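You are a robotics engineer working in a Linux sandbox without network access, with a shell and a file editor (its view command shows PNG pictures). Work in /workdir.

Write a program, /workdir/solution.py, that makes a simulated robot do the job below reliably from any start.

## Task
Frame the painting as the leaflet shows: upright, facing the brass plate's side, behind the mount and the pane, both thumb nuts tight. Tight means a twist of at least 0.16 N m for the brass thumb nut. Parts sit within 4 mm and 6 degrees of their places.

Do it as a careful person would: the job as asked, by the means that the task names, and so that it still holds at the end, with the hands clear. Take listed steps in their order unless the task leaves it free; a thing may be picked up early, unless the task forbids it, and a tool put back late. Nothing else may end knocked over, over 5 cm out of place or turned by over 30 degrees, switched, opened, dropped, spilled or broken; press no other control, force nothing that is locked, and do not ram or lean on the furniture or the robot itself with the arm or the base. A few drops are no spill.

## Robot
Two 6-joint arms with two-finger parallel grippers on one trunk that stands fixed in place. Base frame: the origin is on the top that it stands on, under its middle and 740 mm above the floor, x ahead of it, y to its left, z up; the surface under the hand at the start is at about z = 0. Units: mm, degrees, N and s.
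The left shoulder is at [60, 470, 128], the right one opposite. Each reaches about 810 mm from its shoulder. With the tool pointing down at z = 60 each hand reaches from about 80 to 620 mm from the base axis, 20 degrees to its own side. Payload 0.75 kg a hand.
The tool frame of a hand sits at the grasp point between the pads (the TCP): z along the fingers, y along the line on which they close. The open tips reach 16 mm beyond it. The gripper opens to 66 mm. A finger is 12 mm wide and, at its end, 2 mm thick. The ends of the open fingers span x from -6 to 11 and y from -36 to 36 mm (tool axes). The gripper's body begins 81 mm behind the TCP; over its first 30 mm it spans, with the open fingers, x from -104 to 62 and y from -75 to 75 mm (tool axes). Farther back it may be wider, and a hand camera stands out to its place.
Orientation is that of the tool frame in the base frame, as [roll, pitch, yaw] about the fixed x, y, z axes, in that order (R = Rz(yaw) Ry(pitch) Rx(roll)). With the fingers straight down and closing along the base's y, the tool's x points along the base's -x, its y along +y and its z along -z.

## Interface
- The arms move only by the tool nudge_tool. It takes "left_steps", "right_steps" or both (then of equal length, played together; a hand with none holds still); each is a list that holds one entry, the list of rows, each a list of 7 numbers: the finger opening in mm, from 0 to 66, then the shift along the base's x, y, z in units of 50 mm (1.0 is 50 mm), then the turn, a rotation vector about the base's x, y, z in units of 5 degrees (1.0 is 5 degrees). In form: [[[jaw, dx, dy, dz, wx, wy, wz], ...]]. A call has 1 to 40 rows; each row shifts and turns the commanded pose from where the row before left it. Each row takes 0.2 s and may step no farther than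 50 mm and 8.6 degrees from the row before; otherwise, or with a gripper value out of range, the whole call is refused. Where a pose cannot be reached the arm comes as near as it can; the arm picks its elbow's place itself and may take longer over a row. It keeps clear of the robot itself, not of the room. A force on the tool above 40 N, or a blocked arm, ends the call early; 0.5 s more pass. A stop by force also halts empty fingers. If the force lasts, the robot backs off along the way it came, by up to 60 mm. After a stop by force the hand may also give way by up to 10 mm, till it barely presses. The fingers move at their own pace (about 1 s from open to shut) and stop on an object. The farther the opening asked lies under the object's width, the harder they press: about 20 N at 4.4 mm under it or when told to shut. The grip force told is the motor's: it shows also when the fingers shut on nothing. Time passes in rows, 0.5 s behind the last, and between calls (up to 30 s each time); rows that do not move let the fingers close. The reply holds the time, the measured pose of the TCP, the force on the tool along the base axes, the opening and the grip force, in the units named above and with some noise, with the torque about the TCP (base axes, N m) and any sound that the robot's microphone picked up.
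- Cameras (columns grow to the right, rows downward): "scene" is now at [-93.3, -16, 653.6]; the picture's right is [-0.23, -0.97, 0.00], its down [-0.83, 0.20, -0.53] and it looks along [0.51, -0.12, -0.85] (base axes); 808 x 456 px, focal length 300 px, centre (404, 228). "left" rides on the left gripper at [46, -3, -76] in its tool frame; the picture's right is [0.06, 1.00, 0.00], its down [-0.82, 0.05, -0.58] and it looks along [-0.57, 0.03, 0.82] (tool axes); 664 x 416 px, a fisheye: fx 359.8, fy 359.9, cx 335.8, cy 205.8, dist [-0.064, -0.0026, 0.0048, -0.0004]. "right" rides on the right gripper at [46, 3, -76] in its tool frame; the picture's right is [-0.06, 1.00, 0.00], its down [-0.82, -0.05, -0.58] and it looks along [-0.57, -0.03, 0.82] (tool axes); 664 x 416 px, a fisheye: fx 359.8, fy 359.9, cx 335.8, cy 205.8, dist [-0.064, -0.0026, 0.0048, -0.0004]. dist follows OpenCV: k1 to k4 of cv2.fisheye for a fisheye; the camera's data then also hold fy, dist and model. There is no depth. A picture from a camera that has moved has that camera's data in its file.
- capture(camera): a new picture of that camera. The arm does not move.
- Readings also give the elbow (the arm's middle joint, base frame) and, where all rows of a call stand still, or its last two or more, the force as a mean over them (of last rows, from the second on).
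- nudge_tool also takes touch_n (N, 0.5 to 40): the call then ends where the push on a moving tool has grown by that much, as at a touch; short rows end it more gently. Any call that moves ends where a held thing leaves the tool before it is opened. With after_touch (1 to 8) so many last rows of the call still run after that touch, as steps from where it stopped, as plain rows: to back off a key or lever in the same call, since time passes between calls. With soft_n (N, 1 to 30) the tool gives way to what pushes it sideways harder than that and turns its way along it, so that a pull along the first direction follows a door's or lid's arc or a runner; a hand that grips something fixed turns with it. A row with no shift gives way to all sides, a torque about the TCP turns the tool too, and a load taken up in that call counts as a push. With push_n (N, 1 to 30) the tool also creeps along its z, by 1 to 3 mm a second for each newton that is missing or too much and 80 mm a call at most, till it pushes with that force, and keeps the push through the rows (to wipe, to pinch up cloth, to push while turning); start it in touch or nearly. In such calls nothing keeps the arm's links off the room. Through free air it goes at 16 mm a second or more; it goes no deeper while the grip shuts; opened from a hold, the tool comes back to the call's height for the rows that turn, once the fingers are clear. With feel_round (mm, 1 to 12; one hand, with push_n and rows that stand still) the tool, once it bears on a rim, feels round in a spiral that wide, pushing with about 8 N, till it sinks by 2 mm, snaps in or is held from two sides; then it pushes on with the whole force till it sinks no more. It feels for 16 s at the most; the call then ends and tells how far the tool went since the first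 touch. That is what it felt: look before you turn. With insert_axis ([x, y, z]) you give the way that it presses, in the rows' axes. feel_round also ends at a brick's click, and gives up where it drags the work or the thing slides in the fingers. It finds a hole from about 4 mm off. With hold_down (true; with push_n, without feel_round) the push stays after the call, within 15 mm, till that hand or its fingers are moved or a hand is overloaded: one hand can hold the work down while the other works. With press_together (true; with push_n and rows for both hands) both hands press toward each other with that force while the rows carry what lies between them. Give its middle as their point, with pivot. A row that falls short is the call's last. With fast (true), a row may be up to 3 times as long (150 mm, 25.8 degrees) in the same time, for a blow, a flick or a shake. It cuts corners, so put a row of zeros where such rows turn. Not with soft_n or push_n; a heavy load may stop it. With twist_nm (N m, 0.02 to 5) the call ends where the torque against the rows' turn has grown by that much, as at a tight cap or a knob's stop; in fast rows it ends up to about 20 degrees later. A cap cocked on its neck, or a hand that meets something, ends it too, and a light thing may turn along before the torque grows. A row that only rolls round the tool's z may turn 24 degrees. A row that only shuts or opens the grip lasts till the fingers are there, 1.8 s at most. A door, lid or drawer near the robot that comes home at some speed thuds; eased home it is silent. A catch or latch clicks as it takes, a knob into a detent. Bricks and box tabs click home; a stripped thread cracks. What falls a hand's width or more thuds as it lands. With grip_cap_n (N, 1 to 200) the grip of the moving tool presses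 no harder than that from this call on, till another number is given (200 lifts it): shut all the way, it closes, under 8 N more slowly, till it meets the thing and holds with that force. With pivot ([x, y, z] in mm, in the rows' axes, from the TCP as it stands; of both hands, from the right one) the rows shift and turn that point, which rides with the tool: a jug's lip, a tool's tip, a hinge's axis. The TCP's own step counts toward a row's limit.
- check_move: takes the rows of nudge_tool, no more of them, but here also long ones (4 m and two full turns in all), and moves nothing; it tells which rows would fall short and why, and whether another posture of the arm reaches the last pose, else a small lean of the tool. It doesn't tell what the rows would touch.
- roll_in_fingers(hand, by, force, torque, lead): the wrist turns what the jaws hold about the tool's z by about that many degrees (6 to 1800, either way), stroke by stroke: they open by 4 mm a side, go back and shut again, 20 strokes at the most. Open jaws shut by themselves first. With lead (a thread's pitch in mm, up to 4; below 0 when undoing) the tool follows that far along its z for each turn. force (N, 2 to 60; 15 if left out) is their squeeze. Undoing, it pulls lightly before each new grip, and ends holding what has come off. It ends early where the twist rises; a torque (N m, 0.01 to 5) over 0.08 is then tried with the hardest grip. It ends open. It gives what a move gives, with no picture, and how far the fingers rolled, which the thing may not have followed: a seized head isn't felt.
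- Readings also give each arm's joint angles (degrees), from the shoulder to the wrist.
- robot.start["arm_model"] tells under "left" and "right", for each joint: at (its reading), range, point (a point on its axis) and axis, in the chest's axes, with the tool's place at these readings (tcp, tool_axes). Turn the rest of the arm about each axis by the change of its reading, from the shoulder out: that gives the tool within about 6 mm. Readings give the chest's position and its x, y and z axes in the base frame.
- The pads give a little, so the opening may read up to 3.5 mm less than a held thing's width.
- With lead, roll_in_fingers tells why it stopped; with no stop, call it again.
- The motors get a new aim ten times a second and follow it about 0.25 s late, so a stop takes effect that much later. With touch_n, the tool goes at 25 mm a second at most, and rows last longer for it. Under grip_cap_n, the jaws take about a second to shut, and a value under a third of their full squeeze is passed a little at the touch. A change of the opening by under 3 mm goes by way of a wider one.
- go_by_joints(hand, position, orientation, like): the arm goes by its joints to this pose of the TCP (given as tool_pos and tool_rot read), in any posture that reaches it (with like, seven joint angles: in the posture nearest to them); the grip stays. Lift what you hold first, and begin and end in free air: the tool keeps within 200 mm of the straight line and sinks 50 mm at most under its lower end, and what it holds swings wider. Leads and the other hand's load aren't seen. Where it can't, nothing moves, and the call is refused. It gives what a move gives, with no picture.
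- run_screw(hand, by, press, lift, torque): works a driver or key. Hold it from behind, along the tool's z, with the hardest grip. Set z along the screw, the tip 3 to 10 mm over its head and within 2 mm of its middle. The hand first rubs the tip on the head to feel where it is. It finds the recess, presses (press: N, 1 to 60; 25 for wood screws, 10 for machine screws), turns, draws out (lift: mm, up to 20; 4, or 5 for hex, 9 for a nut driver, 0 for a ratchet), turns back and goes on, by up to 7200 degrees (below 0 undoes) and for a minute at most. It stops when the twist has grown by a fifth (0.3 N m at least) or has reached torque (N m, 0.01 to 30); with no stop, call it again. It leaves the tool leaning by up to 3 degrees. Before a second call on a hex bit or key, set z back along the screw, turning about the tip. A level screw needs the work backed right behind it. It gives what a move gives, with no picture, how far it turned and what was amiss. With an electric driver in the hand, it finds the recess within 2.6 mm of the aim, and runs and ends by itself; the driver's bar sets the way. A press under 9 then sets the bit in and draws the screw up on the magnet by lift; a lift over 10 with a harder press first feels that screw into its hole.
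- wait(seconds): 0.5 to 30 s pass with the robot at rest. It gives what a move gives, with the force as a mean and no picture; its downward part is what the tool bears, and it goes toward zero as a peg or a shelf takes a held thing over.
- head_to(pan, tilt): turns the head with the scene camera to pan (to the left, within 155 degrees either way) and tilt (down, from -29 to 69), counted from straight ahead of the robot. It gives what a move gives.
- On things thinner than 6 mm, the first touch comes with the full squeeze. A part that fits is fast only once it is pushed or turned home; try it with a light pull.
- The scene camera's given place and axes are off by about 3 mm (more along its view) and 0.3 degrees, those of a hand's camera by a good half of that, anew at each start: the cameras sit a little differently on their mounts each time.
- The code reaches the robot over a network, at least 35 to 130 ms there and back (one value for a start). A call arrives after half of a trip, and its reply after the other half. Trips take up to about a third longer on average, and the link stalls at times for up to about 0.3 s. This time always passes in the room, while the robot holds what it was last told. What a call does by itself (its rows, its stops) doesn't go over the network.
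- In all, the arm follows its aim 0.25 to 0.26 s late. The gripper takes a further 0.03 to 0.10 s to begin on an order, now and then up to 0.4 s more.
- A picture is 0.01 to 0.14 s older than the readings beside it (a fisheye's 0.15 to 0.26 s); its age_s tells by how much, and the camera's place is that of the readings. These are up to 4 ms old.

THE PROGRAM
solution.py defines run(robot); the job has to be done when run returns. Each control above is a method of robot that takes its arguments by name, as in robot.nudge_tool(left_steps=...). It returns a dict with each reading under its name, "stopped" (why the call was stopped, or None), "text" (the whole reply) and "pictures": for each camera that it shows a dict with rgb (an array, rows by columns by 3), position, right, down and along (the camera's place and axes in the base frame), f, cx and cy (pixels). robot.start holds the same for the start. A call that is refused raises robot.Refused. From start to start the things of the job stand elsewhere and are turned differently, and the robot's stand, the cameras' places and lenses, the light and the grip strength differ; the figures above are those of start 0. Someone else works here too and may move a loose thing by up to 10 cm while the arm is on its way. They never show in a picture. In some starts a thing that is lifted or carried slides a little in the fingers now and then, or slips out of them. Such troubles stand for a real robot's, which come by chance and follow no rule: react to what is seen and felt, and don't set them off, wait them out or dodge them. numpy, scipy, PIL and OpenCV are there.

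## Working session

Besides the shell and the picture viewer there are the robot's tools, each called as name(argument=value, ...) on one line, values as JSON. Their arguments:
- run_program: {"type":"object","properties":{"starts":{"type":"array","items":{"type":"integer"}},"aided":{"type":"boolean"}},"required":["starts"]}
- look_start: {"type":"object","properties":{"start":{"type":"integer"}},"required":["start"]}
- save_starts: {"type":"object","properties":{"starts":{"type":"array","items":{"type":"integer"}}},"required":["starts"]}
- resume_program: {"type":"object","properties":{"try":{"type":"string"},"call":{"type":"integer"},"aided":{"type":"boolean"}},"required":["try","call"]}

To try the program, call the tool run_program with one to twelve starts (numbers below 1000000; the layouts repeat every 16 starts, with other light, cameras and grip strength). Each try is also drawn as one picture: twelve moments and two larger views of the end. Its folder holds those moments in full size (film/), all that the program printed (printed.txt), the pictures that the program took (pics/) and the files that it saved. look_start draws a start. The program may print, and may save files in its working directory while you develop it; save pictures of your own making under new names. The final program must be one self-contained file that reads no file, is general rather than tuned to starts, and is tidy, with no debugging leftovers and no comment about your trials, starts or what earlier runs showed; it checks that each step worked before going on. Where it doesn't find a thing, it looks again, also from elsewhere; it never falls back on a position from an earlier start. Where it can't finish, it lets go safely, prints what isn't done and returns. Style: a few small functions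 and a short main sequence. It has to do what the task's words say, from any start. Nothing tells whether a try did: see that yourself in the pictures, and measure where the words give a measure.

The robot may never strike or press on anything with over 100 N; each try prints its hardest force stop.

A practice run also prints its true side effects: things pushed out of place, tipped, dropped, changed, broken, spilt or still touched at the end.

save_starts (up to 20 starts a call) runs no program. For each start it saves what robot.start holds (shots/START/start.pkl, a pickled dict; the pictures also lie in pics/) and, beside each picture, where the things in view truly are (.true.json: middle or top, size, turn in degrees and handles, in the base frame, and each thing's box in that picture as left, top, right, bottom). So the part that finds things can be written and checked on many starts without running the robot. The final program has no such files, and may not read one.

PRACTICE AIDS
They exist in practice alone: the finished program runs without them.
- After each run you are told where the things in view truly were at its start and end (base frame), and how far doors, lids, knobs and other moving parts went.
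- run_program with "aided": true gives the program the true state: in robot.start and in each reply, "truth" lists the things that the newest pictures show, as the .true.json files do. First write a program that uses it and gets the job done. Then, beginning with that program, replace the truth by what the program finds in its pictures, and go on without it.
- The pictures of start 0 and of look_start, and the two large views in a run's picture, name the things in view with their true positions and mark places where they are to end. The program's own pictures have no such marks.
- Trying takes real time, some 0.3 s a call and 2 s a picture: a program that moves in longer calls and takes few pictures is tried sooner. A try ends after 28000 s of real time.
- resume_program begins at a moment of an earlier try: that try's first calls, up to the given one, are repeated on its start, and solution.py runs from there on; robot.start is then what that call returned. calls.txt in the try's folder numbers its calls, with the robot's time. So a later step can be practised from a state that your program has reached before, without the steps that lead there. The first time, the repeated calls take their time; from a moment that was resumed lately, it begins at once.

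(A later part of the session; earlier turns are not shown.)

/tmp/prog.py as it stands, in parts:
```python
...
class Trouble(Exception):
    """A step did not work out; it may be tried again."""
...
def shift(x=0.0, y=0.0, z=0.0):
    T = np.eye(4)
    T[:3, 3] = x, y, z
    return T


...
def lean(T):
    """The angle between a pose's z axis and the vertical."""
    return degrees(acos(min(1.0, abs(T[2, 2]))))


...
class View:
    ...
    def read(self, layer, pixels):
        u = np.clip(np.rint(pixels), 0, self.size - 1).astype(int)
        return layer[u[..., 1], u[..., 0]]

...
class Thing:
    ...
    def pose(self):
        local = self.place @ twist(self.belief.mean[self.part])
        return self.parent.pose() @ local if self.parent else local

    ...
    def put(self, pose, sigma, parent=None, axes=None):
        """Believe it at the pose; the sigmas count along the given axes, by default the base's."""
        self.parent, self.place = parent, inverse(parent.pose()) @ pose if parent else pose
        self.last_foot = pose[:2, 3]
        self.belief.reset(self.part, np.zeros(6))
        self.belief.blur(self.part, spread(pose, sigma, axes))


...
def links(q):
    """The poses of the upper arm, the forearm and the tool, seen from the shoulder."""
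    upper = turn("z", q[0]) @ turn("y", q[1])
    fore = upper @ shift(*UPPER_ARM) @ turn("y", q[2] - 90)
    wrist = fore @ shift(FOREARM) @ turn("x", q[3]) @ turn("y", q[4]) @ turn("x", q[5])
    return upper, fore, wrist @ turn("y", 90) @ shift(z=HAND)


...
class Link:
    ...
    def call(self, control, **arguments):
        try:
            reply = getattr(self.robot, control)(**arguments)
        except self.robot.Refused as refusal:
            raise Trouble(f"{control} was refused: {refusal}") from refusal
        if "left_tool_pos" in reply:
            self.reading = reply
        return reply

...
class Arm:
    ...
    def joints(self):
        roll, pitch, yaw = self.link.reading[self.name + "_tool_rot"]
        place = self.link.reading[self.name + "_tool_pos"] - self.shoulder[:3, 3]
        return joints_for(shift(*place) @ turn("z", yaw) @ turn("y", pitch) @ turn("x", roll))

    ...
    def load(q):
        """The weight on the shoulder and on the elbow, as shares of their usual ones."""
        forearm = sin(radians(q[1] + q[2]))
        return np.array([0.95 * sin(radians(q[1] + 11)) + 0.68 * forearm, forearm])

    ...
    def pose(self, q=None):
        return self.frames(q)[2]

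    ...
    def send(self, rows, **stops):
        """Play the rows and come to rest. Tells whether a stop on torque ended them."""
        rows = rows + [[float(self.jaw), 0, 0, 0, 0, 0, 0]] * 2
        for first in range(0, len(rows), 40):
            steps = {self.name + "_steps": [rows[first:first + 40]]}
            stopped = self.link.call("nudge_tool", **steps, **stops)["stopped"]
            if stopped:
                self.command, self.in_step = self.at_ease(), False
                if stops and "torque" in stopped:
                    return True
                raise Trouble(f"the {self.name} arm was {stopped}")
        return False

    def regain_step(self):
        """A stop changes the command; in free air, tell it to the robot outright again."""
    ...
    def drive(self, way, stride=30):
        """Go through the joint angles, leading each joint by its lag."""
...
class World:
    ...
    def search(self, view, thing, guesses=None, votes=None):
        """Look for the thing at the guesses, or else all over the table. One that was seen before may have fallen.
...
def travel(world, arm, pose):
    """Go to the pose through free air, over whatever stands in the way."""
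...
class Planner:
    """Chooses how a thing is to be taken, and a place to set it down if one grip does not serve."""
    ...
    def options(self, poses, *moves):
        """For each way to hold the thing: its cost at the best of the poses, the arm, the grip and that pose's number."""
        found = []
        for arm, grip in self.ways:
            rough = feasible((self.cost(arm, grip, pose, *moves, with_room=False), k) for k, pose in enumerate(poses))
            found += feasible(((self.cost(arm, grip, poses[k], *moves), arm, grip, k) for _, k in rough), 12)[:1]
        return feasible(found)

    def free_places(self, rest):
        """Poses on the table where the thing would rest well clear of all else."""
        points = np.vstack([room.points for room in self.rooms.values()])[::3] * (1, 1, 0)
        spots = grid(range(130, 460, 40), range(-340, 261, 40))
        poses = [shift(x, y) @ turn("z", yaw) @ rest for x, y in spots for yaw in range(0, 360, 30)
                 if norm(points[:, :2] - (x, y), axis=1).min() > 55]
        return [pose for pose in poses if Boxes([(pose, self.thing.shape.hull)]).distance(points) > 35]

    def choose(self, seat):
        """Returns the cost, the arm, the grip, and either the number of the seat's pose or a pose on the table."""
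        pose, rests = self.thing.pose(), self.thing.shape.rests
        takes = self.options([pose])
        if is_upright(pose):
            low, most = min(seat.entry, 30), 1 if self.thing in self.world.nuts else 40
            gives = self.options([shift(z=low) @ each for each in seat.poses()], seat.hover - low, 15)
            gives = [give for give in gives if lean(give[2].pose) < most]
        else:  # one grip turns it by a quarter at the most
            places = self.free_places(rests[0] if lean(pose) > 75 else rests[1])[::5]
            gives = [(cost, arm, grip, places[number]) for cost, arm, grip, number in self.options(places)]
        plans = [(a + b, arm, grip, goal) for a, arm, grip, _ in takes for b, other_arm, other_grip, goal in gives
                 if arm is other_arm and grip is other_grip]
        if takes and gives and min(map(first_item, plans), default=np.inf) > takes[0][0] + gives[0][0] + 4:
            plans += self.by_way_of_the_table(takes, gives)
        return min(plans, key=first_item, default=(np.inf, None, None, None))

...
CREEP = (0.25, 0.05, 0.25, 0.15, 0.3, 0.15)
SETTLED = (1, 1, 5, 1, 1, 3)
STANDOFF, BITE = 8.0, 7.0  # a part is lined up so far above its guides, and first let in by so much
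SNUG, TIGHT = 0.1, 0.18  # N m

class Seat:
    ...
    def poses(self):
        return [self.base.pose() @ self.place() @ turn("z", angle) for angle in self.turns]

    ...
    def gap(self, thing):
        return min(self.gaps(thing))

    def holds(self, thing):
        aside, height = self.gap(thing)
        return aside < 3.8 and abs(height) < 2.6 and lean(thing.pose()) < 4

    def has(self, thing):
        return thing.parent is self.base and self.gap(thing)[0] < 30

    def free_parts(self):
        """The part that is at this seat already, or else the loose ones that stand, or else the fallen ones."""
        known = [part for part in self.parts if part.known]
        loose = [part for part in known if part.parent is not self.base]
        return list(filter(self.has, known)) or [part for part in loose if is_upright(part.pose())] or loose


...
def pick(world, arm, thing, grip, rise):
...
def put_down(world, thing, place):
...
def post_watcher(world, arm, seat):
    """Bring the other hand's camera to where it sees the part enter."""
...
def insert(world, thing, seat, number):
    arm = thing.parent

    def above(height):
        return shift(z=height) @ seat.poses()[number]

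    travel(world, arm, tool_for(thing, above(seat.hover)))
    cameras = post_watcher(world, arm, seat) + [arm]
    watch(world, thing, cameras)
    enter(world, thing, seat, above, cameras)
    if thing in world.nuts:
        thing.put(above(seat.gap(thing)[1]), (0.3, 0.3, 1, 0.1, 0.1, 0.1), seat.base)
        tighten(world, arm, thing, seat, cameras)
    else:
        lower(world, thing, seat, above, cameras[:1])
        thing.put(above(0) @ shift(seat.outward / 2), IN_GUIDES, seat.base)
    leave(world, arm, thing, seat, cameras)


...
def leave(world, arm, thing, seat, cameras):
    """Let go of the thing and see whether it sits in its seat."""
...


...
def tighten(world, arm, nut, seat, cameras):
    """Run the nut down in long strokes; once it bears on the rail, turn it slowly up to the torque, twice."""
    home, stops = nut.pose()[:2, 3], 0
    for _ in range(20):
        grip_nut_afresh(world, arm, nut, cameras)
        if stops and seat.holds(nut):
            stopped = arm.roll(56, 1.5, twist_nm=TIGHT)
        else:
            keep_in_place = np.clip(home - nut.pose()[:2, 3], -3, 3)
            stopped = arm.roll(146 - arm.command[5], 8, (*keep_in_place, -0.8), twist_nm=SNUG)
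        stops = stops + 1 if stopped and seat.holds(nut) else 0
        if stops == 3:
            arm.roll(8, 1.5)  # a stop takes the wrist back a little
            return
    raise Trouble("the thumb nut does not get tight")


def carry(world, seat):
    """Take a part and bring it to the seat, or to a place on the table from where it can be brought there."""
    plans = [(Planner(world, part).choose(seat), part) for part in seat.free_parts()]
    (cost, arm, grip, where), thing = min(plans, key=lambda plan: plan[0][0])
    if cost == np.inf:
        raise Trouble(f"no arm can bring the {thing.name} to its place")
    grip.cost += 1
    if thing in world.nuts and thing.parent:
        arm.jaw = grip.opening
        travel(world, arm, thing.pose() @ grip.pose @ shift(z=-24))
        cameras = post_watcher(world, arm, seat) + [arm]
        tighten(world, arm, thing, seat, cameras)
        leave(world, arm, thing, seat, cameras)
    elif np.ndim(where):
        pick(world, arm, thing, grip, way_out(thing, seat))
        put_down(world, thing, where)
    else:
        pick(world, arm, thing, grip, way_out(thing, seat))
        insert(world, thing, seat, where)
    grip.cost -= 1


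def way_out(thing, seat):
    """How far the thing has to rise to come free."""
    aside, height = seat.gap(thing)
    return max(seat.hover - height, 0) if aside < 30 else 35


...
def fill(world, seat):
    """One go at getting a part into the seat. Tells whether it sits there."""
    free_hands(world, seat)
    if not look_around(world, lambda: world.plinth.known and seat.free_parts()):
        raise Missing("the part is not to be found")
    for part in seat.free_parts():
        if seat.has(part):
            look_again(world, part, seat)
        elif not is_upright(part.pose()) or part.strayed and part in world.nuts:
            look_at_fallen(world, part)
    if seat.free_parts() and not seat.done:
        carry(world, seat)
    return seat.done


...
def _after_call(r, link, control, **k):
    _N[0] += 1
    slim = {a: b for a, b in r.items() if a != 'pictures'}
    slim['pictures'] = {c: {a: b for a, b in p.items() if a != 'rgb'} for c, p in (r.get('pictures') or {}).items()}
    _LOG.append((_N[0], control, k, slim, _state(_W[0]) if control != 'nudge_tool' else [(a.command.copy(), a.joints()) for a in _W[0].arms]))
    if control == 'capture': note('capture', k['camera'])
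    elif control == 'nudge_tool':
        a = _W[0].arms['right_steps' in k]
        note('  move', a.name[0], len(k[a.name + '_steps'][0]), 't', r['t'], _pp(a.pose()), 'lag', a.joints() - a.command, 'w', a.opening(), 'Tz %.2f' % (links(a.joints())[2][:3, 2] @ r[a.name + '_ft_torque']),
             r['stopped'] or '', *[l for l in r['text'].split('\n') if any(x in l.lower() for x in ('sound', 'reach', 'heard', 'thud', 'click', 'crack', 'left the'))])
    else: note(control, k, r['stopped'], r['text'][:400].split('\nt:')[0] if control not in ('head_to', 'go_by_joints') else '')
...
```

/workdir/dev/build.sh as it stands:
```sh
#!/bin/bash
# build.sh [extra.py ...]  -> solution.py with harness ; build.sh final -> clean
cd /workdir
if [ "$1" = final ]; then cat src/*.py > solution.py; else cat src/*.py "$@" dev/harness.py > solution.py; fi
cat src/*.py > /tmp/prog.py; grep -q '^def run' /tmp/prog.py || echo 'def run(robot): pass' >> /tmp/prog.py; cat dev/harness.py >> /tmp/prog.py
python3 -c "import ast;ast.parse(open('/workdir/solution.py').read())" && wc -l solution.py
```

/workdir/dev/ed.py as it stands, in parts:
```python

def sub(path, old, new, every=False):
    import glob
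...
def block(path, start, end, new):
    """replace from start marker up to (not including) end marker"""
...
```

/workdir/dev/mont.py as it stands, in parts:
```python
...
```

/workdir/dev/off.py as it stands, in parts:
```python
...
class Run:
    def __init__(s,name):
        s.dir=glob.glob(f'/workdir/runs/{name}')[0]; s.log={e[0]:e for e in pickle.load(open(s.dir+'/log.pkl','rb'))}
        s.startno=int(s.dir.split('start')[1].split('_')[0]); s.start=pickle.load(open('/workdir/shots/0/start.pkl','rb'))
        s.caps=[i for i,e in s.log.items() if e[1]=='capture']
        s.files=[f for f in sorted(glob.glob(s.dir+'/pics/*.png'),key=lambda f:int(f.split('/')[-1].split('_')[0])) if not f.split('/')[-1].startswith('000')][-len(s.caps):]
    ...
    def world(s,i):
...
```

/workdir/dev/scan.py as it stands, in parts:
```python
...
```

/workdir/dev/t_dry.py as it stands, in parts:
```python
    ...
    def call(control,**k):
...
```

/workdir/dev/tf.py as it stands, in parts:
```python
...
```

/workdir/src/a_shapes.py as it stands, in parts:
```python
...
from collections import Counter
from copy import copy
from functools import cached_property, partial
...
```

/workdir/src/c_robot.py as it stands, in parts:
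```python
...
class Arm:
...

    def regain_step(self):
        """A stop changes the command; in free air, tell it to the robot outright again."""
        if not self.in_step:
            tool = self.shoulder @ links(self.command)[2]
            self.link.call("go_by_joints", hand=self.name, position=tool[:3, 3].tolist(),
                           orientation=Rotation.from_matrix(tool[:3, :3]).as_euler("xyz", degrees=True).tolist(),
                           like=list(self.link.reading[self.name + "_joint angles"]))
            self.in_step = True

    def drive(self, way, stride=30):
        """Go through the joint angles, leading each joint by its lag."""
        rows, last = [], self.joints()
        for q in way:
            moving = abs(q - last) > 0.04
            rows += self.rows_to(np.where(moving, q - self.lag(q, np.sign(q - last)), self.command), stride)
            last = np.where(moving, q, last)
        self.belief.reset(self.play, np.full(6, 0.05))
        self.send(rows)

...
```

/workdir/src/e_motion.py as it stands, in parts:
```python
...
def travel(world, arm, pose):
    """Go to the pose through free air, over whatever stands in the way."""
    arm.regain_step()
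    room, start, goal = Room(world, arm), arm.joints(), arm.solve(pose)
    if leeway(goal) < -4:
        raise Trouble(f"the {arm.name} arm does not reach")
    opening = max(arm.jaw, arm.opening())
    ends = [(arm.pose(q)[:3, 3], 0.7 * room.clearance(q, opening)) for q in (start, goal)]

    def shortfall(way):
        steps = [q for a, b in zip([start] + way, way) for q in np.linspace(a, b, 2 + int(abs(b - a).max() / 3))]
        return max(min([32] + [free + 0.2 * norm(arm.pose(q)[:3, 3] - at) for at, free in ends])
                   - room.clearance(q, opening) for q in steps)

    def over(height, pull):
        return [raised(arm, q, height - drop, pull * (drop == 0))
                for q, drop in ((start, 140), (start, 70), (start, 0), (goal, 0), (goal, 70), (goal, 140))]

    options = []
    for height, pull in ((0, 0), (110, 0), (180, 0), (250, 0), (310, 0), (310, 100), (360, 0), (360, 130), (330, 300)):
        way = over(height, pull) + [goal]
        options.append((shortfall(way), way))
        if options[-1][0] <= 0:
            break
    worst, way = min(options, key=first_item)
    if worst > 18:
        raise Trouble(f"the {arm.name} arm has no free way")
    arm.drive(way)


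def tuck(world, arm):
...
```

```bash
cd /workdir/dev; cat > t_step.py <<'E'
from off import *
for d in sorted(sum((glob.glob('/workdir/runs/'+g) for g in sys.argv[1:]),[])):
    m=[]
    for e in pickle.load(open(d+'/log.pkl','rb')):
        if e[1]=='nudge_tool':
            r='right_steps' in e[2]; c,q=e[4][r]; rows=np.array(e[2][('left','right')[r]+'_steps'][0])
            if not e[3]['stopped'] and not rows[-2:,1:].any() and abs(q-c)[[0,3,4]].max()>1.7:
                if m and e[0]-m[-1][1]<6: m[-1][1]=e[0]
                else: m.append([e[0],e[0],'lr'[r],(q-c).round().astype(int).tolist(),np.round(e[3][('left','right')[r]+'_tool_pos']).astype(int).tolist()])
    if m: print(d[-11:],*[str(x).replace(' ','') for x in m[:5]])
E
python3 t_step.py '01[34]*' '02*'
```

```text
013_start18 [160,160,'l',[0,2,-4,0,2,-1],[332,-42,285]]
014_start33 [351,351,'l',[0,-3,8,0,-4,0],[329,20,222]]
020_start30 [305,333,'r',[0,-2,-2,0,4,-1],[150,-353,29]] [339,349,'r',[-1,0,-1,0,2,-2],[335,-253,80]]
021_start30 [300,311,'r',[-1,-1,-1,0,2,0],[149,-355,23]]
022_start30 [301,311,'r',[-1,-1,-1,0,2,0],[149,-355,22]]
023_start13 [95,130,'r',[3,-4,-2,5,5,-3],[29,-274,41]] [138,141,'r',[1,-3,0,-1,2,1],[203,-266,177]] [160,168,'r',[-1,-1,-1,2,2,-1],[154,-132,60]] [175,175,'r',[0,0,0,1,2,-1],[151,-141,18]] [227,227,'r',[0,-2,6,0,-3,0],[226,136,284]]
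```

```bash
cd /workdir/dev && python3 - <<'E'
from ed import *
block('c','    def regain_step','    def drive(self','''    def regain_step(self):
        """A stop or a pose out of reach changes the command; in free air, tell it to the robot outright again."""
        if self.in_step and abs(self.joints() - self.command)[[0, 3, 4]].max() < 1.5:
            return
        tool = self.shoulder @ links(self.command)[2]
        with suppress(Trouble):  # refused here, it is done at the next chance
            self.link.call("go_by_joints", hand=self.name, position=tool[:3, 3].tolist(),
                           orientation=Rotation.from_matrix(tool[:3, :3]).as_euler("xyz", degrees=True).tolist(),
                           like=list(self.link.reading[self.name + "_joint angles"]))
            self.in_step = True

''')
sub('a','from copy import copy','from contextlib import suppress\nfrom copy import copy')
sub('e','''        raise Trouble(f"the {arm.name} arm has no free way")
    arm.drive(way)
''','''        raise Trouble(f"the {arm.name} arm has no free way")
    arm.drive(way)
    arm.regain_step()
''')
E
cd .. && dev/build.sh; cd dev; timeout 300 python3 t_dry.py 0 5 | cut -c1-200
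```

```text
1941 solution.py
0 [150, 1714] [1, 1, 1, 1, 1, 1] 18s
5 [152, 1777] [1, 1, 1, 1, 1, 1, 1] 19s
```

run_program(starts=[101,46,51,52,55,57], aided=true)

```text
start 101: the program ran to its end; ended at 1296 s after 669 calls; force stops 0; side effects: none; picture: runs/025_start101/film.png
truly, at the start (base frame, mm): grooved frame side middle [196.0, -71.0, 52.0], turned -19.0 degrees; grooved frame side middle [118.0, -69.0, 52.0], turned 17.0 degrees; wheat field painting middle [209.0, 314.0, 65.0], turned -83.0 degrees; cream window mount middle [318.0, 326.0, 65.0], turned -83.0 degrees; clear pane middle [264.0, 320.0, 65.0], turned -83.0 degrees; frame top rail middle [394.0, -237.0, 11.0], turned 90.0 degrees; brass thumb nut middle [335.0, -177.0, 11.0], turned 82.0 degrees; brass thumb nut middle [331.0, -315.0, 11.0], turned 78.0 degrees; slate plinth middle [330.0, 100.0, 83.0], turned -90.0 degrees; slotted block middle [264.0, 320.0, 15.0], turned -83.0 degrees; leaflet middle [584.0, -268.0, 133.0], turned -78.0 degrees
truly, at the end (base frame, mm): grooved frame side middle [321.0, 13.0, 88.0], turned -94.0 degrees; grooved frame side middle [330.0, 178.0, 88.0], turned 88.0 degrees; wheat field painting middle [335.0, 95.0, 87.0], turned -93.0 degrees; cream window mount middle [325.0, 96.0, 87.0], turned -93.0 degrees; clear pane middle [316.0, 97.0, 87.0], turned -93.0 degrees; frame top rail middle [325.0, 96.0, 145.0], turned 87.0 degrees; brass thumb nut middle [321.0, 10.0, 166.0], turned -123.0 degrees; brass thumb nut middle [330.0, 182.0, 166.0], turned 126.0 degrees; slotted block middle [264.0, 320.0, 15.0], turned -83.0 degrees; leaflet middle [584.0, -268.0, 133.0], turned -78.0 degrees
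left thumb nut: the thumb nut is not where it was
The painting is framed.
calls 669 cpu 141 troubles 1

start 46: the program ran to its end; ended at 1386 s after 711 calls; force stops 0; side effects: none; picture: runs/025_start46/film.png
truly, at the start (base frame, mm): grooved frame side middle [173.0, -84.0, 52.0], turned -5.0 degrees; grooved frame side middle [179.0, -235.0, 52.0], turned 56.0 degrees; wheat field painting middle [164.0, 305.0, 65.0], turned -98.0 degrees; cream window mount middle [273.0, 289.0, 65.0], turned -98.0 degrees; clear pane middle [219.0, 297.0, 65.0], turned -98.0 degrees; frame top rail middle [299.0, -253.0, 11.0], turned 71.0 degrees; brass thumb nut middle [147.0, -367.0, 11.0], turned -129.0 degrees; brass thumb nut middle [356.0, -405.0, 11.0], turned -93.0 degrees; slate plinth middle [280.0, 0.0, 83.0], turned -90.0 degrees; slotted block middle [219.0, 297.0, 15.0], turned -98.0 degrees; leaflet middle [498.0, -391.0, 133.0], turned -91.0 degrees; leaflet middle [846.0, 340.0, 133.0], turned 90.0 degrees
truly, at the end (base frame, mm): grooved frame side middle [279.0, 74.0, 88.0], turned 88.0 degrees; grooved frame side middle [272.0, -91.0, 88.0], turned -93.0 degrees; wheat field painting middle [285.0, -8.0, 87.0], turned -92.0 degrees; cream window mount middle [275.0, -8.0, 87.0], turned -93.0 degrees; clear pane middle [266.0, -7.0, 87.0], turned -93.0 degrees; frame top rail middle [275.0, -8.0, 145.0], turned 87.0 degrees; brass thumb nut middle [147.0, -367.0, 11.0], turned -129.0 degrees; brass thumb nut middle [272.0, -95.0, 166.0], turned -125.0 degrees; leaflet middle [498.0, -391.0, 133.0], turned -91.0 degrees; slotted block middle [219.0, 297.0, 15.0], turned -98.0 degrees
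right thumb nut: no arm can bring the thumb nut to its place
right thumb nut: no arm can bring the thumb nut to its place
right thumb nut: no arm can bring the thumb nut to its place
right thumb nut: no arm can bring the thumb nut to its place
right thumb nut: no arm can bring the thumb nut to its place
right thumb nut: no arm can bring the thumb nut to its place
right thumb nut: no arm can bring the thumb nut to its place
right thumb nut: no arm can bring the thumb nut to its place
Not done: right thumb nut, left thumb nut.
calls 711 cpu 137 troubles 8

start 51: the program ran to its end; ended at 1148 s after 614 calls; force stops 0; side effects: none; picture: runs/025_start51/film.png
truly, at the start (base frame, mm): grooved frame side middle [203.0, -187.0, 52.0], turned 155.0 degrees; grooved frame side middle [126.0, -151.0, 52.0], turned 17.0 degrees; wheat field painting middle [167.0, 294.0, 65.0], turned -121.0 degrees; cream window mount middle [261.0, 237.0, 65.0], turned -121.0 degrees; clear pane middle [214.0, 265.0, 65.0], turned -121.0 degrees; frame top rail middle [346.0, -315.0, 11.0], turned 105.0 degrees; brass thumb nut middle [201.0, -321.0, 11.0], turned -80.0 degrees; brass thumb nut middle [191.0, -397.0, 11.0], turned 104.0 degrees; slate plinth middle [280.0, 0.0, 83.0], turned -90.0 degrees; slotted block middle [214.0, 265.0, 15.0], turned -121.0 degrees; leaflet middle [525.0, -235.0, 133.0], turned -89.0 degrees
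truly, at the end (base frame, mm): grooved frame side middle [280.0, -83.0, 88.0], turned -90.0 degrees; grooved frame side middle [280.0, 82.0, 88.0], turned 90.0 degrees; wheat field painting middle [290.0, 0.0, 87.0], turned -90.0 degrees; cream window mount middle [280.0, 0.0, 87.0], turned -90.0 degrees; clear pane middle [271.0, 1.0, 87.0], turned -90.0 degrees; frame top rail middle [280.0, 0.0, 145.0], turned -90.0 degrees; brass thumb nut middle [280.0, -86.0, 166.0], turned -105.0 degrees; brass thumb nut middle [280.0, 86.0, 166.0], turned -41.0 degrees; slotted block middle [214.0, 266.0, 15.0], turned -121.0 degrees; leaflet middle [525.0, -235.0, 133.0], turned -89.0 degrees
The painting is framed.
calls 614 cpu 116 troubles 0

start 52: the program ran to its end; ended at 1317 s after 666 calls; force stops 0; side effects: none; picture: runs/025_start52/film.png
truly, at the start (base frame, mm): grooved frame side middle [334.0, -135.0, 52.0], turned 27.0 degrees; grooved frame side middle [294.0, -72.0, 52.0], turned 1.0 degrees; wheat field painting middle [412.0, 351.0, 65.0], turned -97.0 degrees; cream window mount middle [521.0, 337.0, 65.0], turned -97.0 degrees; clear pane middle [466.0, 344.0, 65.0], turned -97.0 degrees; frame top rail middle [388.0, -320.0, 11.0], turned -57.0 degrees; brass thumb nut middle [387.0, -130.0, 11.0], turned -38.0 degrees; brass thumb nut middle [212.0, -339.0, 11.0], turned 173.0 degrees; slate plinth middle [330.0, 100.0, 83.0], turned -90.0 degrees; leaflet middle [589.0, -239.0, 133.0], turned -89.0 degrees; slotted block middle [466.0, 344.0, 15.0], turned -97.0 degrees
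truly, at the end (base frame, mm): grooved frame side middle [327.0, 178.0, 88.0], turned 91.0 degrees; grooved frame side middle [325.0, 13.0, 88.0], turned -92.0 degrees; wheat field painting middle [336.0, 95.0, 87.0], turned -91.0 degrees; cream window mount middle [326.0, 96.0, 87.0], turned -91.0 degrees; clear pane middle [317.0, 96.0, 87.0], turned -91.0 degrees; frame top rail middle [326.0, 95.0, 145.0], turned 89.0 degrees; brass thumb nut middle [325.0, 9.0, 166.0], turned 111.0 degrees; brass thumb nut middle [327.0, 181.0, 166.0], turned 28.0 degrees; slotted block middle [466.0, 344.0, 15.0], turned -97.0 degrees
right thumb nut: the thumb nut is not where it was
The painting is framed.
calls 666 cpu 137 troubles 1

start 55: the program ran to its end; ended at 1232 s after 631 calls; force stops 0; side effects: none; picture: runs/025_start55/film.png
truly, at the start (base frame, mm): grooved frame side middle [163.0, 14.0, 52.0], turned 157.0 degrees; grooved frame side middle [223.0, -68.0, 52.0], turned 23.0 degrees; wheat field painting middle [321.0, 421.0, 65.0], turned -101.0 degrees; cream window mount middle [428.0, 400.0, 65.0], turned -101.0 degrees; clear pane middle [375.0, 410.0, 65.0], turned -101.0 degrees; frame top rail middle [345.0, -182.0, 11.0], turned 91.0 degrees; brass thumb nut middle [242.0, -122.0, 11.0], turned 2.0 degrees; brass thumb nut middle [350.0, -417.0, 11.0], turned 135.0 degrees; slotted block middle [375.0, 410.0, 15.0], turned -101.0 degrees; leaflet middle [522.0, -128.0, 133.0], turned -87.0 degrees; slate plinth middle [330.0, 100.0, 83.0], turned -90.0 degrees
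truly, at the end (base frame, mm): grooved frame side middle [322.0, 14.0, 88.0], turned -92.0 degrees; grooved frame side middle [323.0, 180.0, 88.0], turned 90.0 degrees; wheat field painting middle [332.0, 98.0, 87.0], turned -90.0 degrees; cream window mount middle [323.0, 97.0, 87.0], turned -90.0 degrees; clear pane middle [313.0, 97.0, 87.0], turned -90.0 degrees; frame top rail middle [323.0, 96.0, 145.0], turned 89.0 degrees; brass thumb nut middle [321.0, 11.0, 166.0], turned -141.0 degrees; brass thumb nut middle [324.0, 183.0, 166.0], turned 104.0 degrees; slotted block middle [374.0, 410.0, 15.0], turned -101.0 degrees
The painting is framed.
calls 631 cpu 117 troubles 0

start 57: the program ran to its end; ended at 1175 s after 596 calls; force stops 0; side effects: none; picture: runs/025_start57/film.png
truly, at the start (base frame, mm): grooved frame side middle [236.0, -163.0, 52.0], turned 16.0 degrees; grooved frame side middle [195.0, -264.0, 52.0], turned -116.0 degrees; wheat field painting middle [115.0, 247.0, 65.0], turned -67.0 degrees; cream window mount middle [216.0, 290.0, 65.0], turned -67.0 degrees; clear pane middle [165.0, 268.0, 65.0], turned -67.0 degrees; frame top rail middle [103.0, -135.0, 11.0], turned -90.0 degrees; brass thumb nut middle [170.0, -368.0, 11.0], turned -32.0 degrees; brass thumb nut middle [298.0, -417.0, 11.0], turned 143.0 degrees; slate plinth middle [280.0, 0.0, 83.0], turned -90.0 degrees; leaflet middle [451.0, -372.0, 133.0], turned -87.0 degrees; slotted block middle [165.0, 268.0, 15.0], turned -67.0 degrees
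truly, at the end (base frame, mm): grooved frame side middle [282.0, 81.0, 88.0], turned 91.0 degrees; grooved frame side middle [279.0, -85.0, 88.0], turned -93.0 degrees; wheat field painting middle [291.0, -2.0, 87.0], turned -91.0 degrees; cream window mount middle [280.0, -2.0, 87.0], turned -91.0 degrees; clear pane middle [271.0, -1.0, 87.0], turned -91.0 degrees; frame top rail middle [280.0, -2.0, 145.0], turned -91.0 degrees; brass thumb nut middle [282.0, 84.0, 166.0], turned -114.0 degrees; brass thumb nut middle [279.0, -88.0, 166.0], turned 120.0 degrees; leaflet middle [451.0, -372.0, 133.0], turned -87.0 degrees; slotted block middle [165.0, 268.0, 15.0], turned -67.0 degrees
The painting is framed.
calls 596 cpu 110 troubles 0
```

```bash
cd /workdir; python3 dev/tf.py 025_start46 270 | cut -c1-160 | head -60; ls runs/025_start101/film; cat runs/025_start101/printed.txt
```

```text
286 < holds True top rail6(274,0,136 0/180)
290 > pick right n10(349,-404,-0 0/6) grip(0,4,18 180/-90) 35 S q0.63 n10(350,-406,-0 0/6)
301 > insert n10(350,-405,34 0/5) right n 0
426 < holds True n10(267,-94,156 0/-2)
442 < holds True n10(268,-94,156 0/-2)
443 < holds True n10(268,-94,156 0/-2)
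456 < holds True n10(266,-95,156 0/-2)
457 < holds True n10(266,-95,156 0/-2)
462 < holds False n10(266,-95,154 0/-2)
467 > look_again n10(266,-95,154 0/-2) right n
475 < holds True n10(266,-95,155 0/-3)
486 < holds True n10(266,-95,155 0/-3)
500 < holds True n10(266,-95,155 0/-3)
501 < holds True n10(266,-95,155 0/-3)
511 < holds True n10(266,-95,155 0/-3)
512 < holds True n10(266,-95,155 0/-3)
517 < holds False n10(266,-95,154 1/-2)
522 > look_again n10(266,-95,154 0/-2) right n
530 < holds True n10(266,-95,154 1/-3)
543 < holds True n10(266,-95,155 1/-3)
557 < holds True n10(266,-95,155 1/-2)
558 < holds True n10(266,-95,155 1/-2)
567 < holds True n10(266,-95,155 1/-2)
568 < holds True n10(266,-95,155 1/-2)
573 < holds False n10(266,-95,154 1/-2)
578 > look_again n10(266,-95,154 1/-2) right n
586 < holds False n10(266,-95,154 1/-2)
600 < holds True n10(266,-95,155 1/-2)
609 < holds True n10(266,-95,155 2/-3)
610 < holds True n10(266,-95,155 2/-3)
621 < holds True n10(266,-95,155 2/-3)
622 < holds True n10(266,-95,155 2/-3)
627 < holds False n10(266,-96,154 2/-3)
633 > look_again n10(266,-96,154 2/-3) right n
641 < holds False n10(266,-95,154 2/-3)
641 TROUBLE no arm can bring the n to its place
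643 > look_again n10(266,-95,154 2/-3) right n
651 < holds False n10(266,-95,154 2/-3)
651 TROUBLE no arm can bring the n to its place
653 > look_again n10(266,-95,154 2/-3) right n
661 < holds True n10(266,-95,154 2/-3)
661 TROUBLE no arm can bring the n to its place
663 > look_again n10(266,-95,154 2/-3) right n
671 < holds True n10(266,-95,154 2/-3)
671 TROUBLE no arm can bring the n to its place
673 > look_again n10(266,-95,154 2/-3) right n
681 < holds True n10(266,-95,154 2/-3)
681 TROUBLE no arm can bring the n to its place
683 > look_again n10(266,-95,154 2/-3) right n
691 < holds True n10(266,-95,154 2/-3)
691 TROUBLE no arm can bring the n to its place
693 > look_again n10(266,-95,154 2/-3) right n
701 < holds True n10(266,-95,154 2/-3)
701 TROUBLE no arm can bring the n to its place
703 > look_again n10(266,-95,154 2/-3) right n
711 < holds True n10(266,-95,154 2/-3)
711 TROUBLE no arm can bring the n to its place
00_0s.png
01_97s.png
02_152s.png
03_250s.png
04_337s.png
05_488s.png
06_547s.png
07_696s.png
08_881s.png
09_993s.png
10_1130s.png
11_1296s.png
left thumb nut: the thumb nut is not where it was
The painting is framed.
calls 669 cpu 141 troubles 1
```

View /workdir/runs/025_start101/film.png

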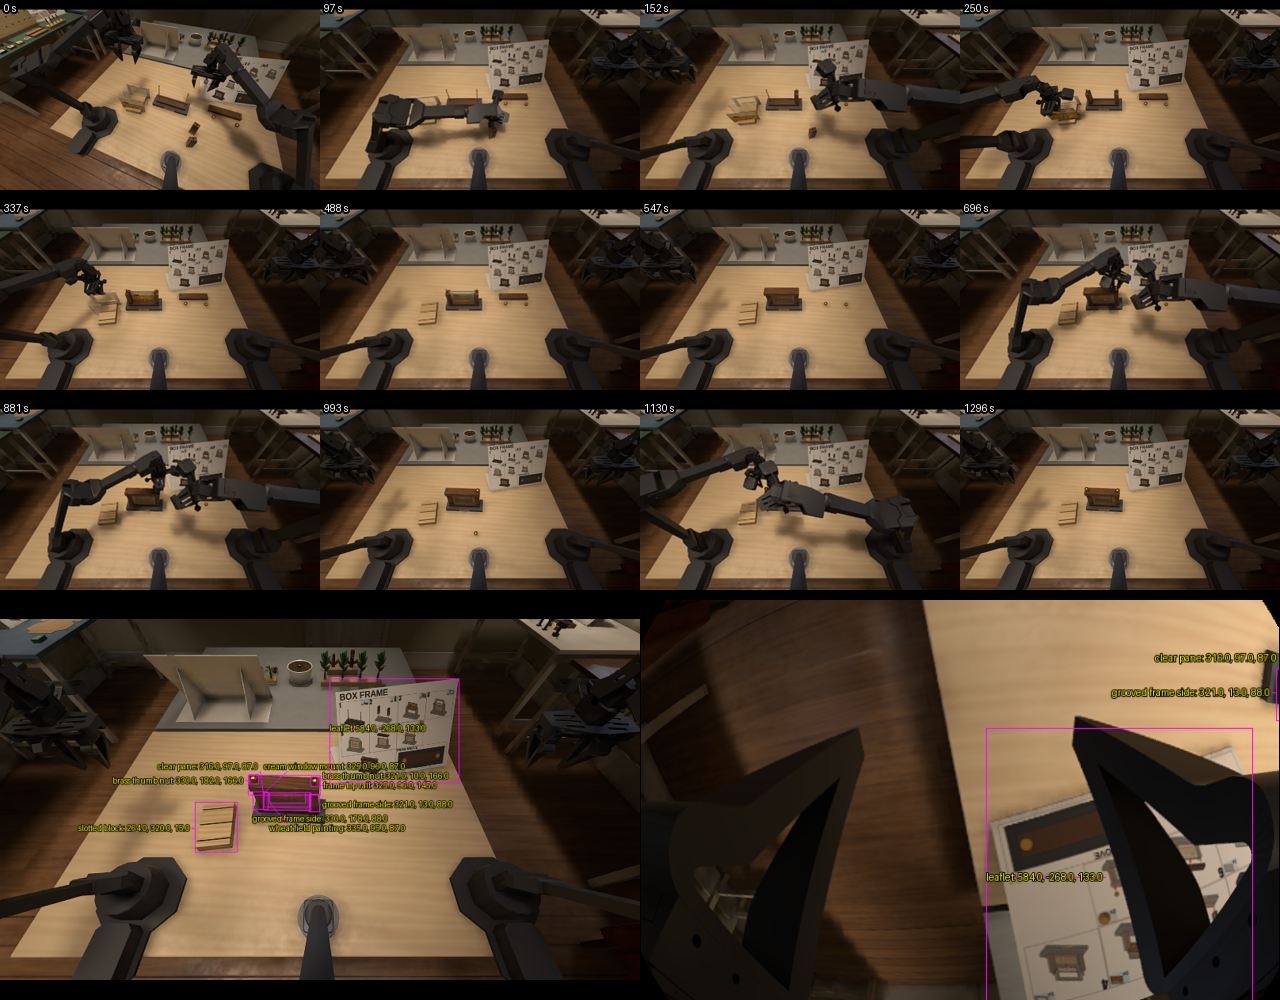

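```bash
cd /workdir && awk '$1>=456 && $1<=462' runs/025_start46/trace.txt | sed 's/lag \[[^]]*\]//' | cut -c1-200; cd dev; cat > t_drift.py <<'E'
import sys,re,glob,numpy as np
for d in sorted(glob.glob('/workdir/runs/'+sys.argv[1])):
    on=False
    for l in open(d+'/trace.txt'):
        if '> tighten' in l: on=True; o=[]; h=None; arm=l.split()[3]
        m=re.search(r'= True plinth0\[(.*?)\]',l)
        if m: yaw=float(m[1].split()[-1])
        m=re.search(r'= True thumb nut\d+\[(.*?)\|',l)
        if on and m:
            p=np.array(m[1].split(),float); h=p if h is None else h; o.append('%.0f,%.0f,%.0f'%(*(p-h)[:2],yaw)); z=p[2]
        if on and 'torque' in l: o.append('|')
        if on and ('< insert' in l or '< fill' in l): on=False; print(d[-3:],arm[0],*o,'z',z)
E
python3 t_drift.py '025*' | sed 's/-0\b/0/g'
```

```text
456   move r 3 t 814.70 [267.1 -94.4 176.8 | 180.0 -0.5 29.5]  w 22.30 Tz 0.00 
456 > holds right thumb nut thumb nut10[266.0 -94.7 156.0 | -0.0 -0.1 -2.2]
456 < holds True thumb nut10[266.0 -94.7 156.0 | -0.0 -0.1 -2.2]
457   move r 40 t 815.90 [267.0 -94.5 176.6 | -179.9 -0.6 27.7]  w 22.70 Tz 0.11 stopped in row 4 (right hand): the torque grew by the amount asked; the commanded pose is now the measured one
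457 > holds right thumb nut thumb nut10[266.0 -94.7 156.0 | -0.0 -0.1 -2.2]
457 < holds True thumb nut10[266.0 -94.7 156.0 | -0.0 -0.1 -2.2]
458   move r 8 t 818.10 [267.9 -94.1 176.6 | -179.8 -0.7 21.4]  w 22.70 Tz -0.26 
458 < tighten None thumb nut10[266.0 -94.7 156.0 | -0.0 -0.1 -2.2]
459   move r 3 t 819.60 [267.8 -94.2 176.5 | -179.8 -0.7 20.4]  w 47.50 Tz -0.05 
460   move r 8 t 821.80 [267.8 -94.5 216.6 | -179.8 -0.7 20.1]  w 47.50 Tz -0.01 
461 capture left
462 capture right
462    = True plinth0[269.2 -8.3 0.8 | 0.0 -0.0 -2.2] mid [269.2  -8.3  10.8] TRUE [275.0, -9.0, 83.0] -92 0 Q l.64 r.64 l.71 r.63 r.65 l.70
462     fits l4:0.14 l6:0.78 l7:0.69 r6:0.57 r7:0.65
462    = True thumb nut10[265.6 -95.2 154.0 | -0.1 -0.3 -2.4] mid [265.5 -95.2 164.5] TRUE [272.0, -95.0, 166.0] -119 0 Q l.46 r.65 l.65 r.70 r.69 l.63
462 > holds right thumb nut thumb nut10[265.6 -95.2 154.0 | -0.1 -0.3 -2.4]
462 < holds False thumb nut10[265.6 -95.2 154.0 | -0.1 -0.3 -2.4]
462 < insert None thumb nut10[265.6 -95.2 154.0 | -0.1 -0.3 -2.4]
462 < fill False
462 > fill  right thumb nut
462 > free_hands  right thumb nut
462 < free_hands None
101 l 0,0,0 -2,0,0 1,-1,0 2,-1,0 0,-2,0 0,-6,0 0,-6,0 -4,-5,-1 -6,-5,-2 | -6,-5,-2 | -8,-5,-2 | -9,-5,-3 z 155.9
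101 l 0,0,-3 -1,0,-3 -1,0,-3 -1,0,-3 -1,0,-3 1,0,-3 0,0,-3 0,0,-3 | 0,0,-3 | 0,0,-3 | 0,0,-3 z 155.8
t46 r 0,0,0 0,0,0 -1,0,0 -10,-1,-2 -12,-5,-3 -12,-7,-3 -9,-8,-2 -7,-8,-2 | -7,-8,-2 | -8,-8,-2 | -9,-9,-2 z 154.0
t46 r 0,0,-2 | 0,0,-2 | 0,0,-2 | -1,0,-2 z 153.7
t46 r 0,0,-2 | 0,0,-2 | 0,0,-2 | 0,0,-2 z 153.7
t46 r 0,0,-2 | 0,0,-2 | 0,0,-2 | 0,0,-2 z 153.5
t51 r 0,0,0 0,0,0 0,-1,0 0,-1,0 0,-1,0 0,-1,0 0,-1,0 0,-1,0 | 0,-1,0 | 0,-1,0 | 0,-1,0 z 155.0
t51 l 0,0,0 0,0,0 0,0,0 0,0,0 0,0,0 0,0,0 0,0,0 0,0,0 | 0,0,0 | 0,0,0 | 0,0,0 z 155.3
t52 l 0,0,0 0,0,0 -2,-1,-1 1,-3,0 -2,-4,0 -3,-5,-1 -3,-5,-1 -4,-5,-1 | -5,-6,-1 | -5,-6,-1 | -5,-6,-1 z 155.6
t52 l 0,0,-1 0,0,-1 1,-1,-2 1,0,-2 1,-1,-2 -1,0,-1 -1,0,-1 -1,0,-1 | -1,0,-1 | -1,0,-1 | -1,0,-1 z 155.5
t55 l 0,0,0 0,0,0 0,-1,1 0,-2,1 0,-2,1 -2,-4,0 -2,-4,0 -6,-4,-1 | -6,-4,-1 | -6,-4,-1 | -9,-4,-2 z 155.5
t55 l 0,0,-2 1,0,-2 1,0,-2 1,0,-2 1,0,-2 0,0,-2 -2,0,-1 -4,1,-1 | -4,1,-1 | -4,1,-1 | -4,1,-1 z 155.6
t57 r 0,0,0 0,0,0 0,0,0 -2,-2,0 -2,-2,-1 -2,-2,-1 -2,-2,-1 -2,-2,-1 | -2,-1,-1 | -2,-1,-1 | -2,-1,-1 z 155.3
t57 l 0,0,-1 0,0,-1 0,0,-1 0,0,-1 1,0,-1 1,0,-1 1,0,-1 2,0,-1 | 2,0,-1 | 2,0,-1 | 2,0,-1 z 155.4
```

```bash
cd /workdir/dev && python3 - <<'E'
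from ed import *
sub('f','aside < 3.8 and abs(height) < 2.6 and','aside < 3.8 and -6 < height < 2.6 and')
sub('e','''            low, most = min(seat.entry, 30), 1 if self.thing in self.world.nuts else 40
            gives = self.options([shift(z=low) @ each for each in seat.poses()], seat.hover - low, 15)
            gives = [give for give in gives if lean(give[2].pose) < most]
''','''            gives = self.options_at(seat)
''')
sub('e','''    def free_places(self''','''    def options_at(self, seat):
        """The options for letting the thing into the seat. A nut can be turned only with the tool upright."""
        low, most = min(seat.entry, 30), 1 if self.thing in self.world.nuts else 40
        found = self.options([shift(z=low) @ pose for pose in seat.poses()], seat.hover - low, 15)
        return [option for option in found if lean(option[2].pose) < most]

    def free_places(self''')
block('f','def carry(world, seat)','def way_out','''def go_on_with_nut(world, nut, seat):
    """Tighten a nut that is on its rod already."""
    for _, arm, grip, number in Planner(world, nut).options_at(seat)[:1]:
        arm.jaw = grip.opening
        travel(world, arm, shift(z=seat.entry + 24) @ seat.poses()[number] @ grip.pose)
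        cameras = post_watcher(world, arm, seat) + [arm]
        tighten(world, arm, nut, seat, cameras)
        leave(world, arm, nut, seat, cameras)


def carry(world, seat):
    """Take a part and bring it to the seat, or to a place on the table from where it can be brought there."""
    plans = [(*Planner(world, part).choose(seat), part) for part in seat.free_parts()]
    cost, arm, grip, where, thing = min(plans, key=first_item)
    if cost == np.inf:
        raise Trouble(f"no arm can bring the {thing.name} to its place")
    grip.cost += 1  # this stays if the grip leads to trouble
    pick(world, arm, thing, grip, way_out(thing, seat))
    if np.ndim(where):
        put_down(world, thing, where)
    else:
        insert(world, thing, seat, where)
    grip.cost -= 1


''')
sub('f','''    if seat.free_parts() and not seat.done:
        carry(world, seat)
    return seat.done
''','''    for part in seat.free_parts()[:1]:
        if part in world.nuts and seat.has(part):
            go_on_with_nut(world, part, seat)
        elif not seat.done:
            carry(world, seat)
    return seat.done
''')
sub('f','''        thing.put(above(seat.gap(thing)[1]), (0.3, 0.3, 1, 0.1, 0.1, 0.1), seat.base)
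        tighten(''','''        tighten(''')
sub('f','''    home, stops = nut.pose()[:2, 3], 0
''','''    nut.put(shift(z=max(seat.gap(nut)[1], 0)) @ seat.poses()[0], ON_ROD, seat.base)
    home, stops = nut.pose()[:2, 3], 0
''')
sub('f','SETTLED = (1, 1, 5, 1, 1, 3)\n','SETTLED = (1, 1, 5, 1, 1, 3)\nON_ROD = (0.3, 0.3, 1, 0.1, 0.1, 0.1)\n')
E
cd .. && dev/build.sh; grep -h "< holds" runs/025*/trace.txt | grep -v nut | awk '{print $4,$5}' | sed 's/\[.*//' | sort | uniq -c; cd dev; python3 scan.py '025*' | cut -c1-300; python3 t_step.py '025*'; grep -c go_by_joints ../runs/025*/trace.txt
python3 - <<'E'
import re,glob,numpy as np
for d in sorted(glob.glob('/workdir/runs/025*')):
    L=open(d+'/trace.txt').read().split('\n'); o=[]
    for i,l in enumerate(L):
        if '< insert' in l:
            q=[x for x in L[i-5:i] if ' = ' in x]; z=float(re.search(r'\[(.*?)\|',l)[1].split()[2]); pz=float(re.search(r'\[(.*?)\|',[x for x in L[:i] if '= True plinth' in x][-1])[1].split()[2])
            o.append('%s %.1f q%s'%(l.split()[4][:4],z-pz,max(x[1:] for x in q[-1].split('Q')[1].split())))
    print(*o,sep=' | ')
E
```

```text
1952 solution.py
      6 True mount4
      6 True painting3
      6 True pane5
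      6 True side7
      6 True side8
      6 True top
025_start101 11231112 136:painting3[-3,0,0,-2,0,0] 188:mount4[-5,-1,-1,3,0,0] 206:mount4[5,1,1,-3,0,0] 330:thumbnut10[1,0,1,0,0,-180] 485 TROUBLE the thumb nut is not where it was 517:thumbnut9[-1,0,1,0,0,-180]
025_start46 1121122 138:painting3[-5,0,0,-3,0,0] 641 TROUBLE no arm can bring the thumb nut to its place 651 TROUBLE no arm can bring the thumb nut to its place 661 TROUBLE no arm can bring the thumb nut to its place 671 TROUBLE no arm can bring the thumb nut to its place 681 TROUBLE no arm can brin
025_start51 11121121 43:side7[-5,-1,18,0,-4,0] 127:painting3[-13,0,7,-6,0,0] 163:mount4[1,-1,9,1,-1,0] 474:thumbnut10[2,0,-2,-10,-17,-2]
025_start52 11111111 105:side7[18,1,-1,-1,9,-180] 314 TROUBLE the thumb nut is not where it was 327:thumbnut10[0,0,1,0,0,-120] 519:thumbnut9[-2,0,1,0,0,-180]
025_start55 11111111 125:painting3[0,0,5,0,0,0] 167:mount4[1,0,7,0,0,0] 177:mount4[0,0,4,1,0,0] 222:pane5[-3,0,3,-2,0,0] 244:toprail6[-2,0,4,0,0,0] 295:thumbnut9[1,0,1,0,0,-180] 486:thumbnut10[-1,0,1,0,0,-180]
025_start57 11211111 135:painting3[6,0,-2,4,0,0] 460:thumbnut10[3,0,-1,-10,-17,-62]
25_start101 [403,403,'l',[0,3,-3,0,2,0],[331,2,188]] [409,409,'l',[0,4,-4,0,2,0],[329,0,191]] [420,421,'l',[0,2,-2,1,2,0],[332,6,210]]
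025_start46 [122,122,'l',[0,4,-3,0,2,0],[286,-12,265]] [628,628,'l',[2,1,-1,0,1,2],[262,493,309]]
025_start52 [16,16,'l',[-1,0,0,2,1,-3],[232,259,122]]
../runs/025_start101/trace.txt:9
../runs/025_start46/trace.txt:16
../runs/025_start51/trace.txt:8
../runs/025_start52/trace.txt:9
../runs/025_start55/trace.txt:8
../runs/025_start57/trace.txt:8
side 35.5 q.69 | side 35.6 q.74 | pain 35.6 q.79 | moun 35.9 q.86 | pane 36.3 q.59 | top 134.6 q.76 | thum 155.0 q.77 | thum 154.9 q.78
side 35.5 q.69 | side 35.6 q.74 | pain 35.6 q.81 | moun 36.3 q.79 | pane 36.1 q.66 | top 134.7 q.82 | thum 153.2 q.70
side 34.5 q.79 | side 35.3 q.71 | pain 35.3 q.78 | moun 35.7 q.86 | pane 36.1 q.70 | top 134.4 q.81 | thum 154.3 q.69 | thum 154.5 q.79
side 35.4 q.71 | side 34.7 q.61 | pain 35.0 q.82 | moun 35.9 q.88 | pane 36.1 q.58 | top 134.8 q.76 | thum 155.1 q.69 | thum 155.0 q.76
side 35.7 q.66 | side 35.6 q.65 | pain 35.7 q.77 | moun 36.2 q.84 | pane 36.1 q.66 | top 134.7 q.78 | thum 155.0 q.77 | thum 155.1 q.77
side 35.5 q.75 | side 35.8 q.76 | pain 35.6 q.82 | moun 35.7 q.84 | pane 36.0 q.72 | top 134.8 q.80 | thum 154.8 q.76 | thum 154.8 q.79
```

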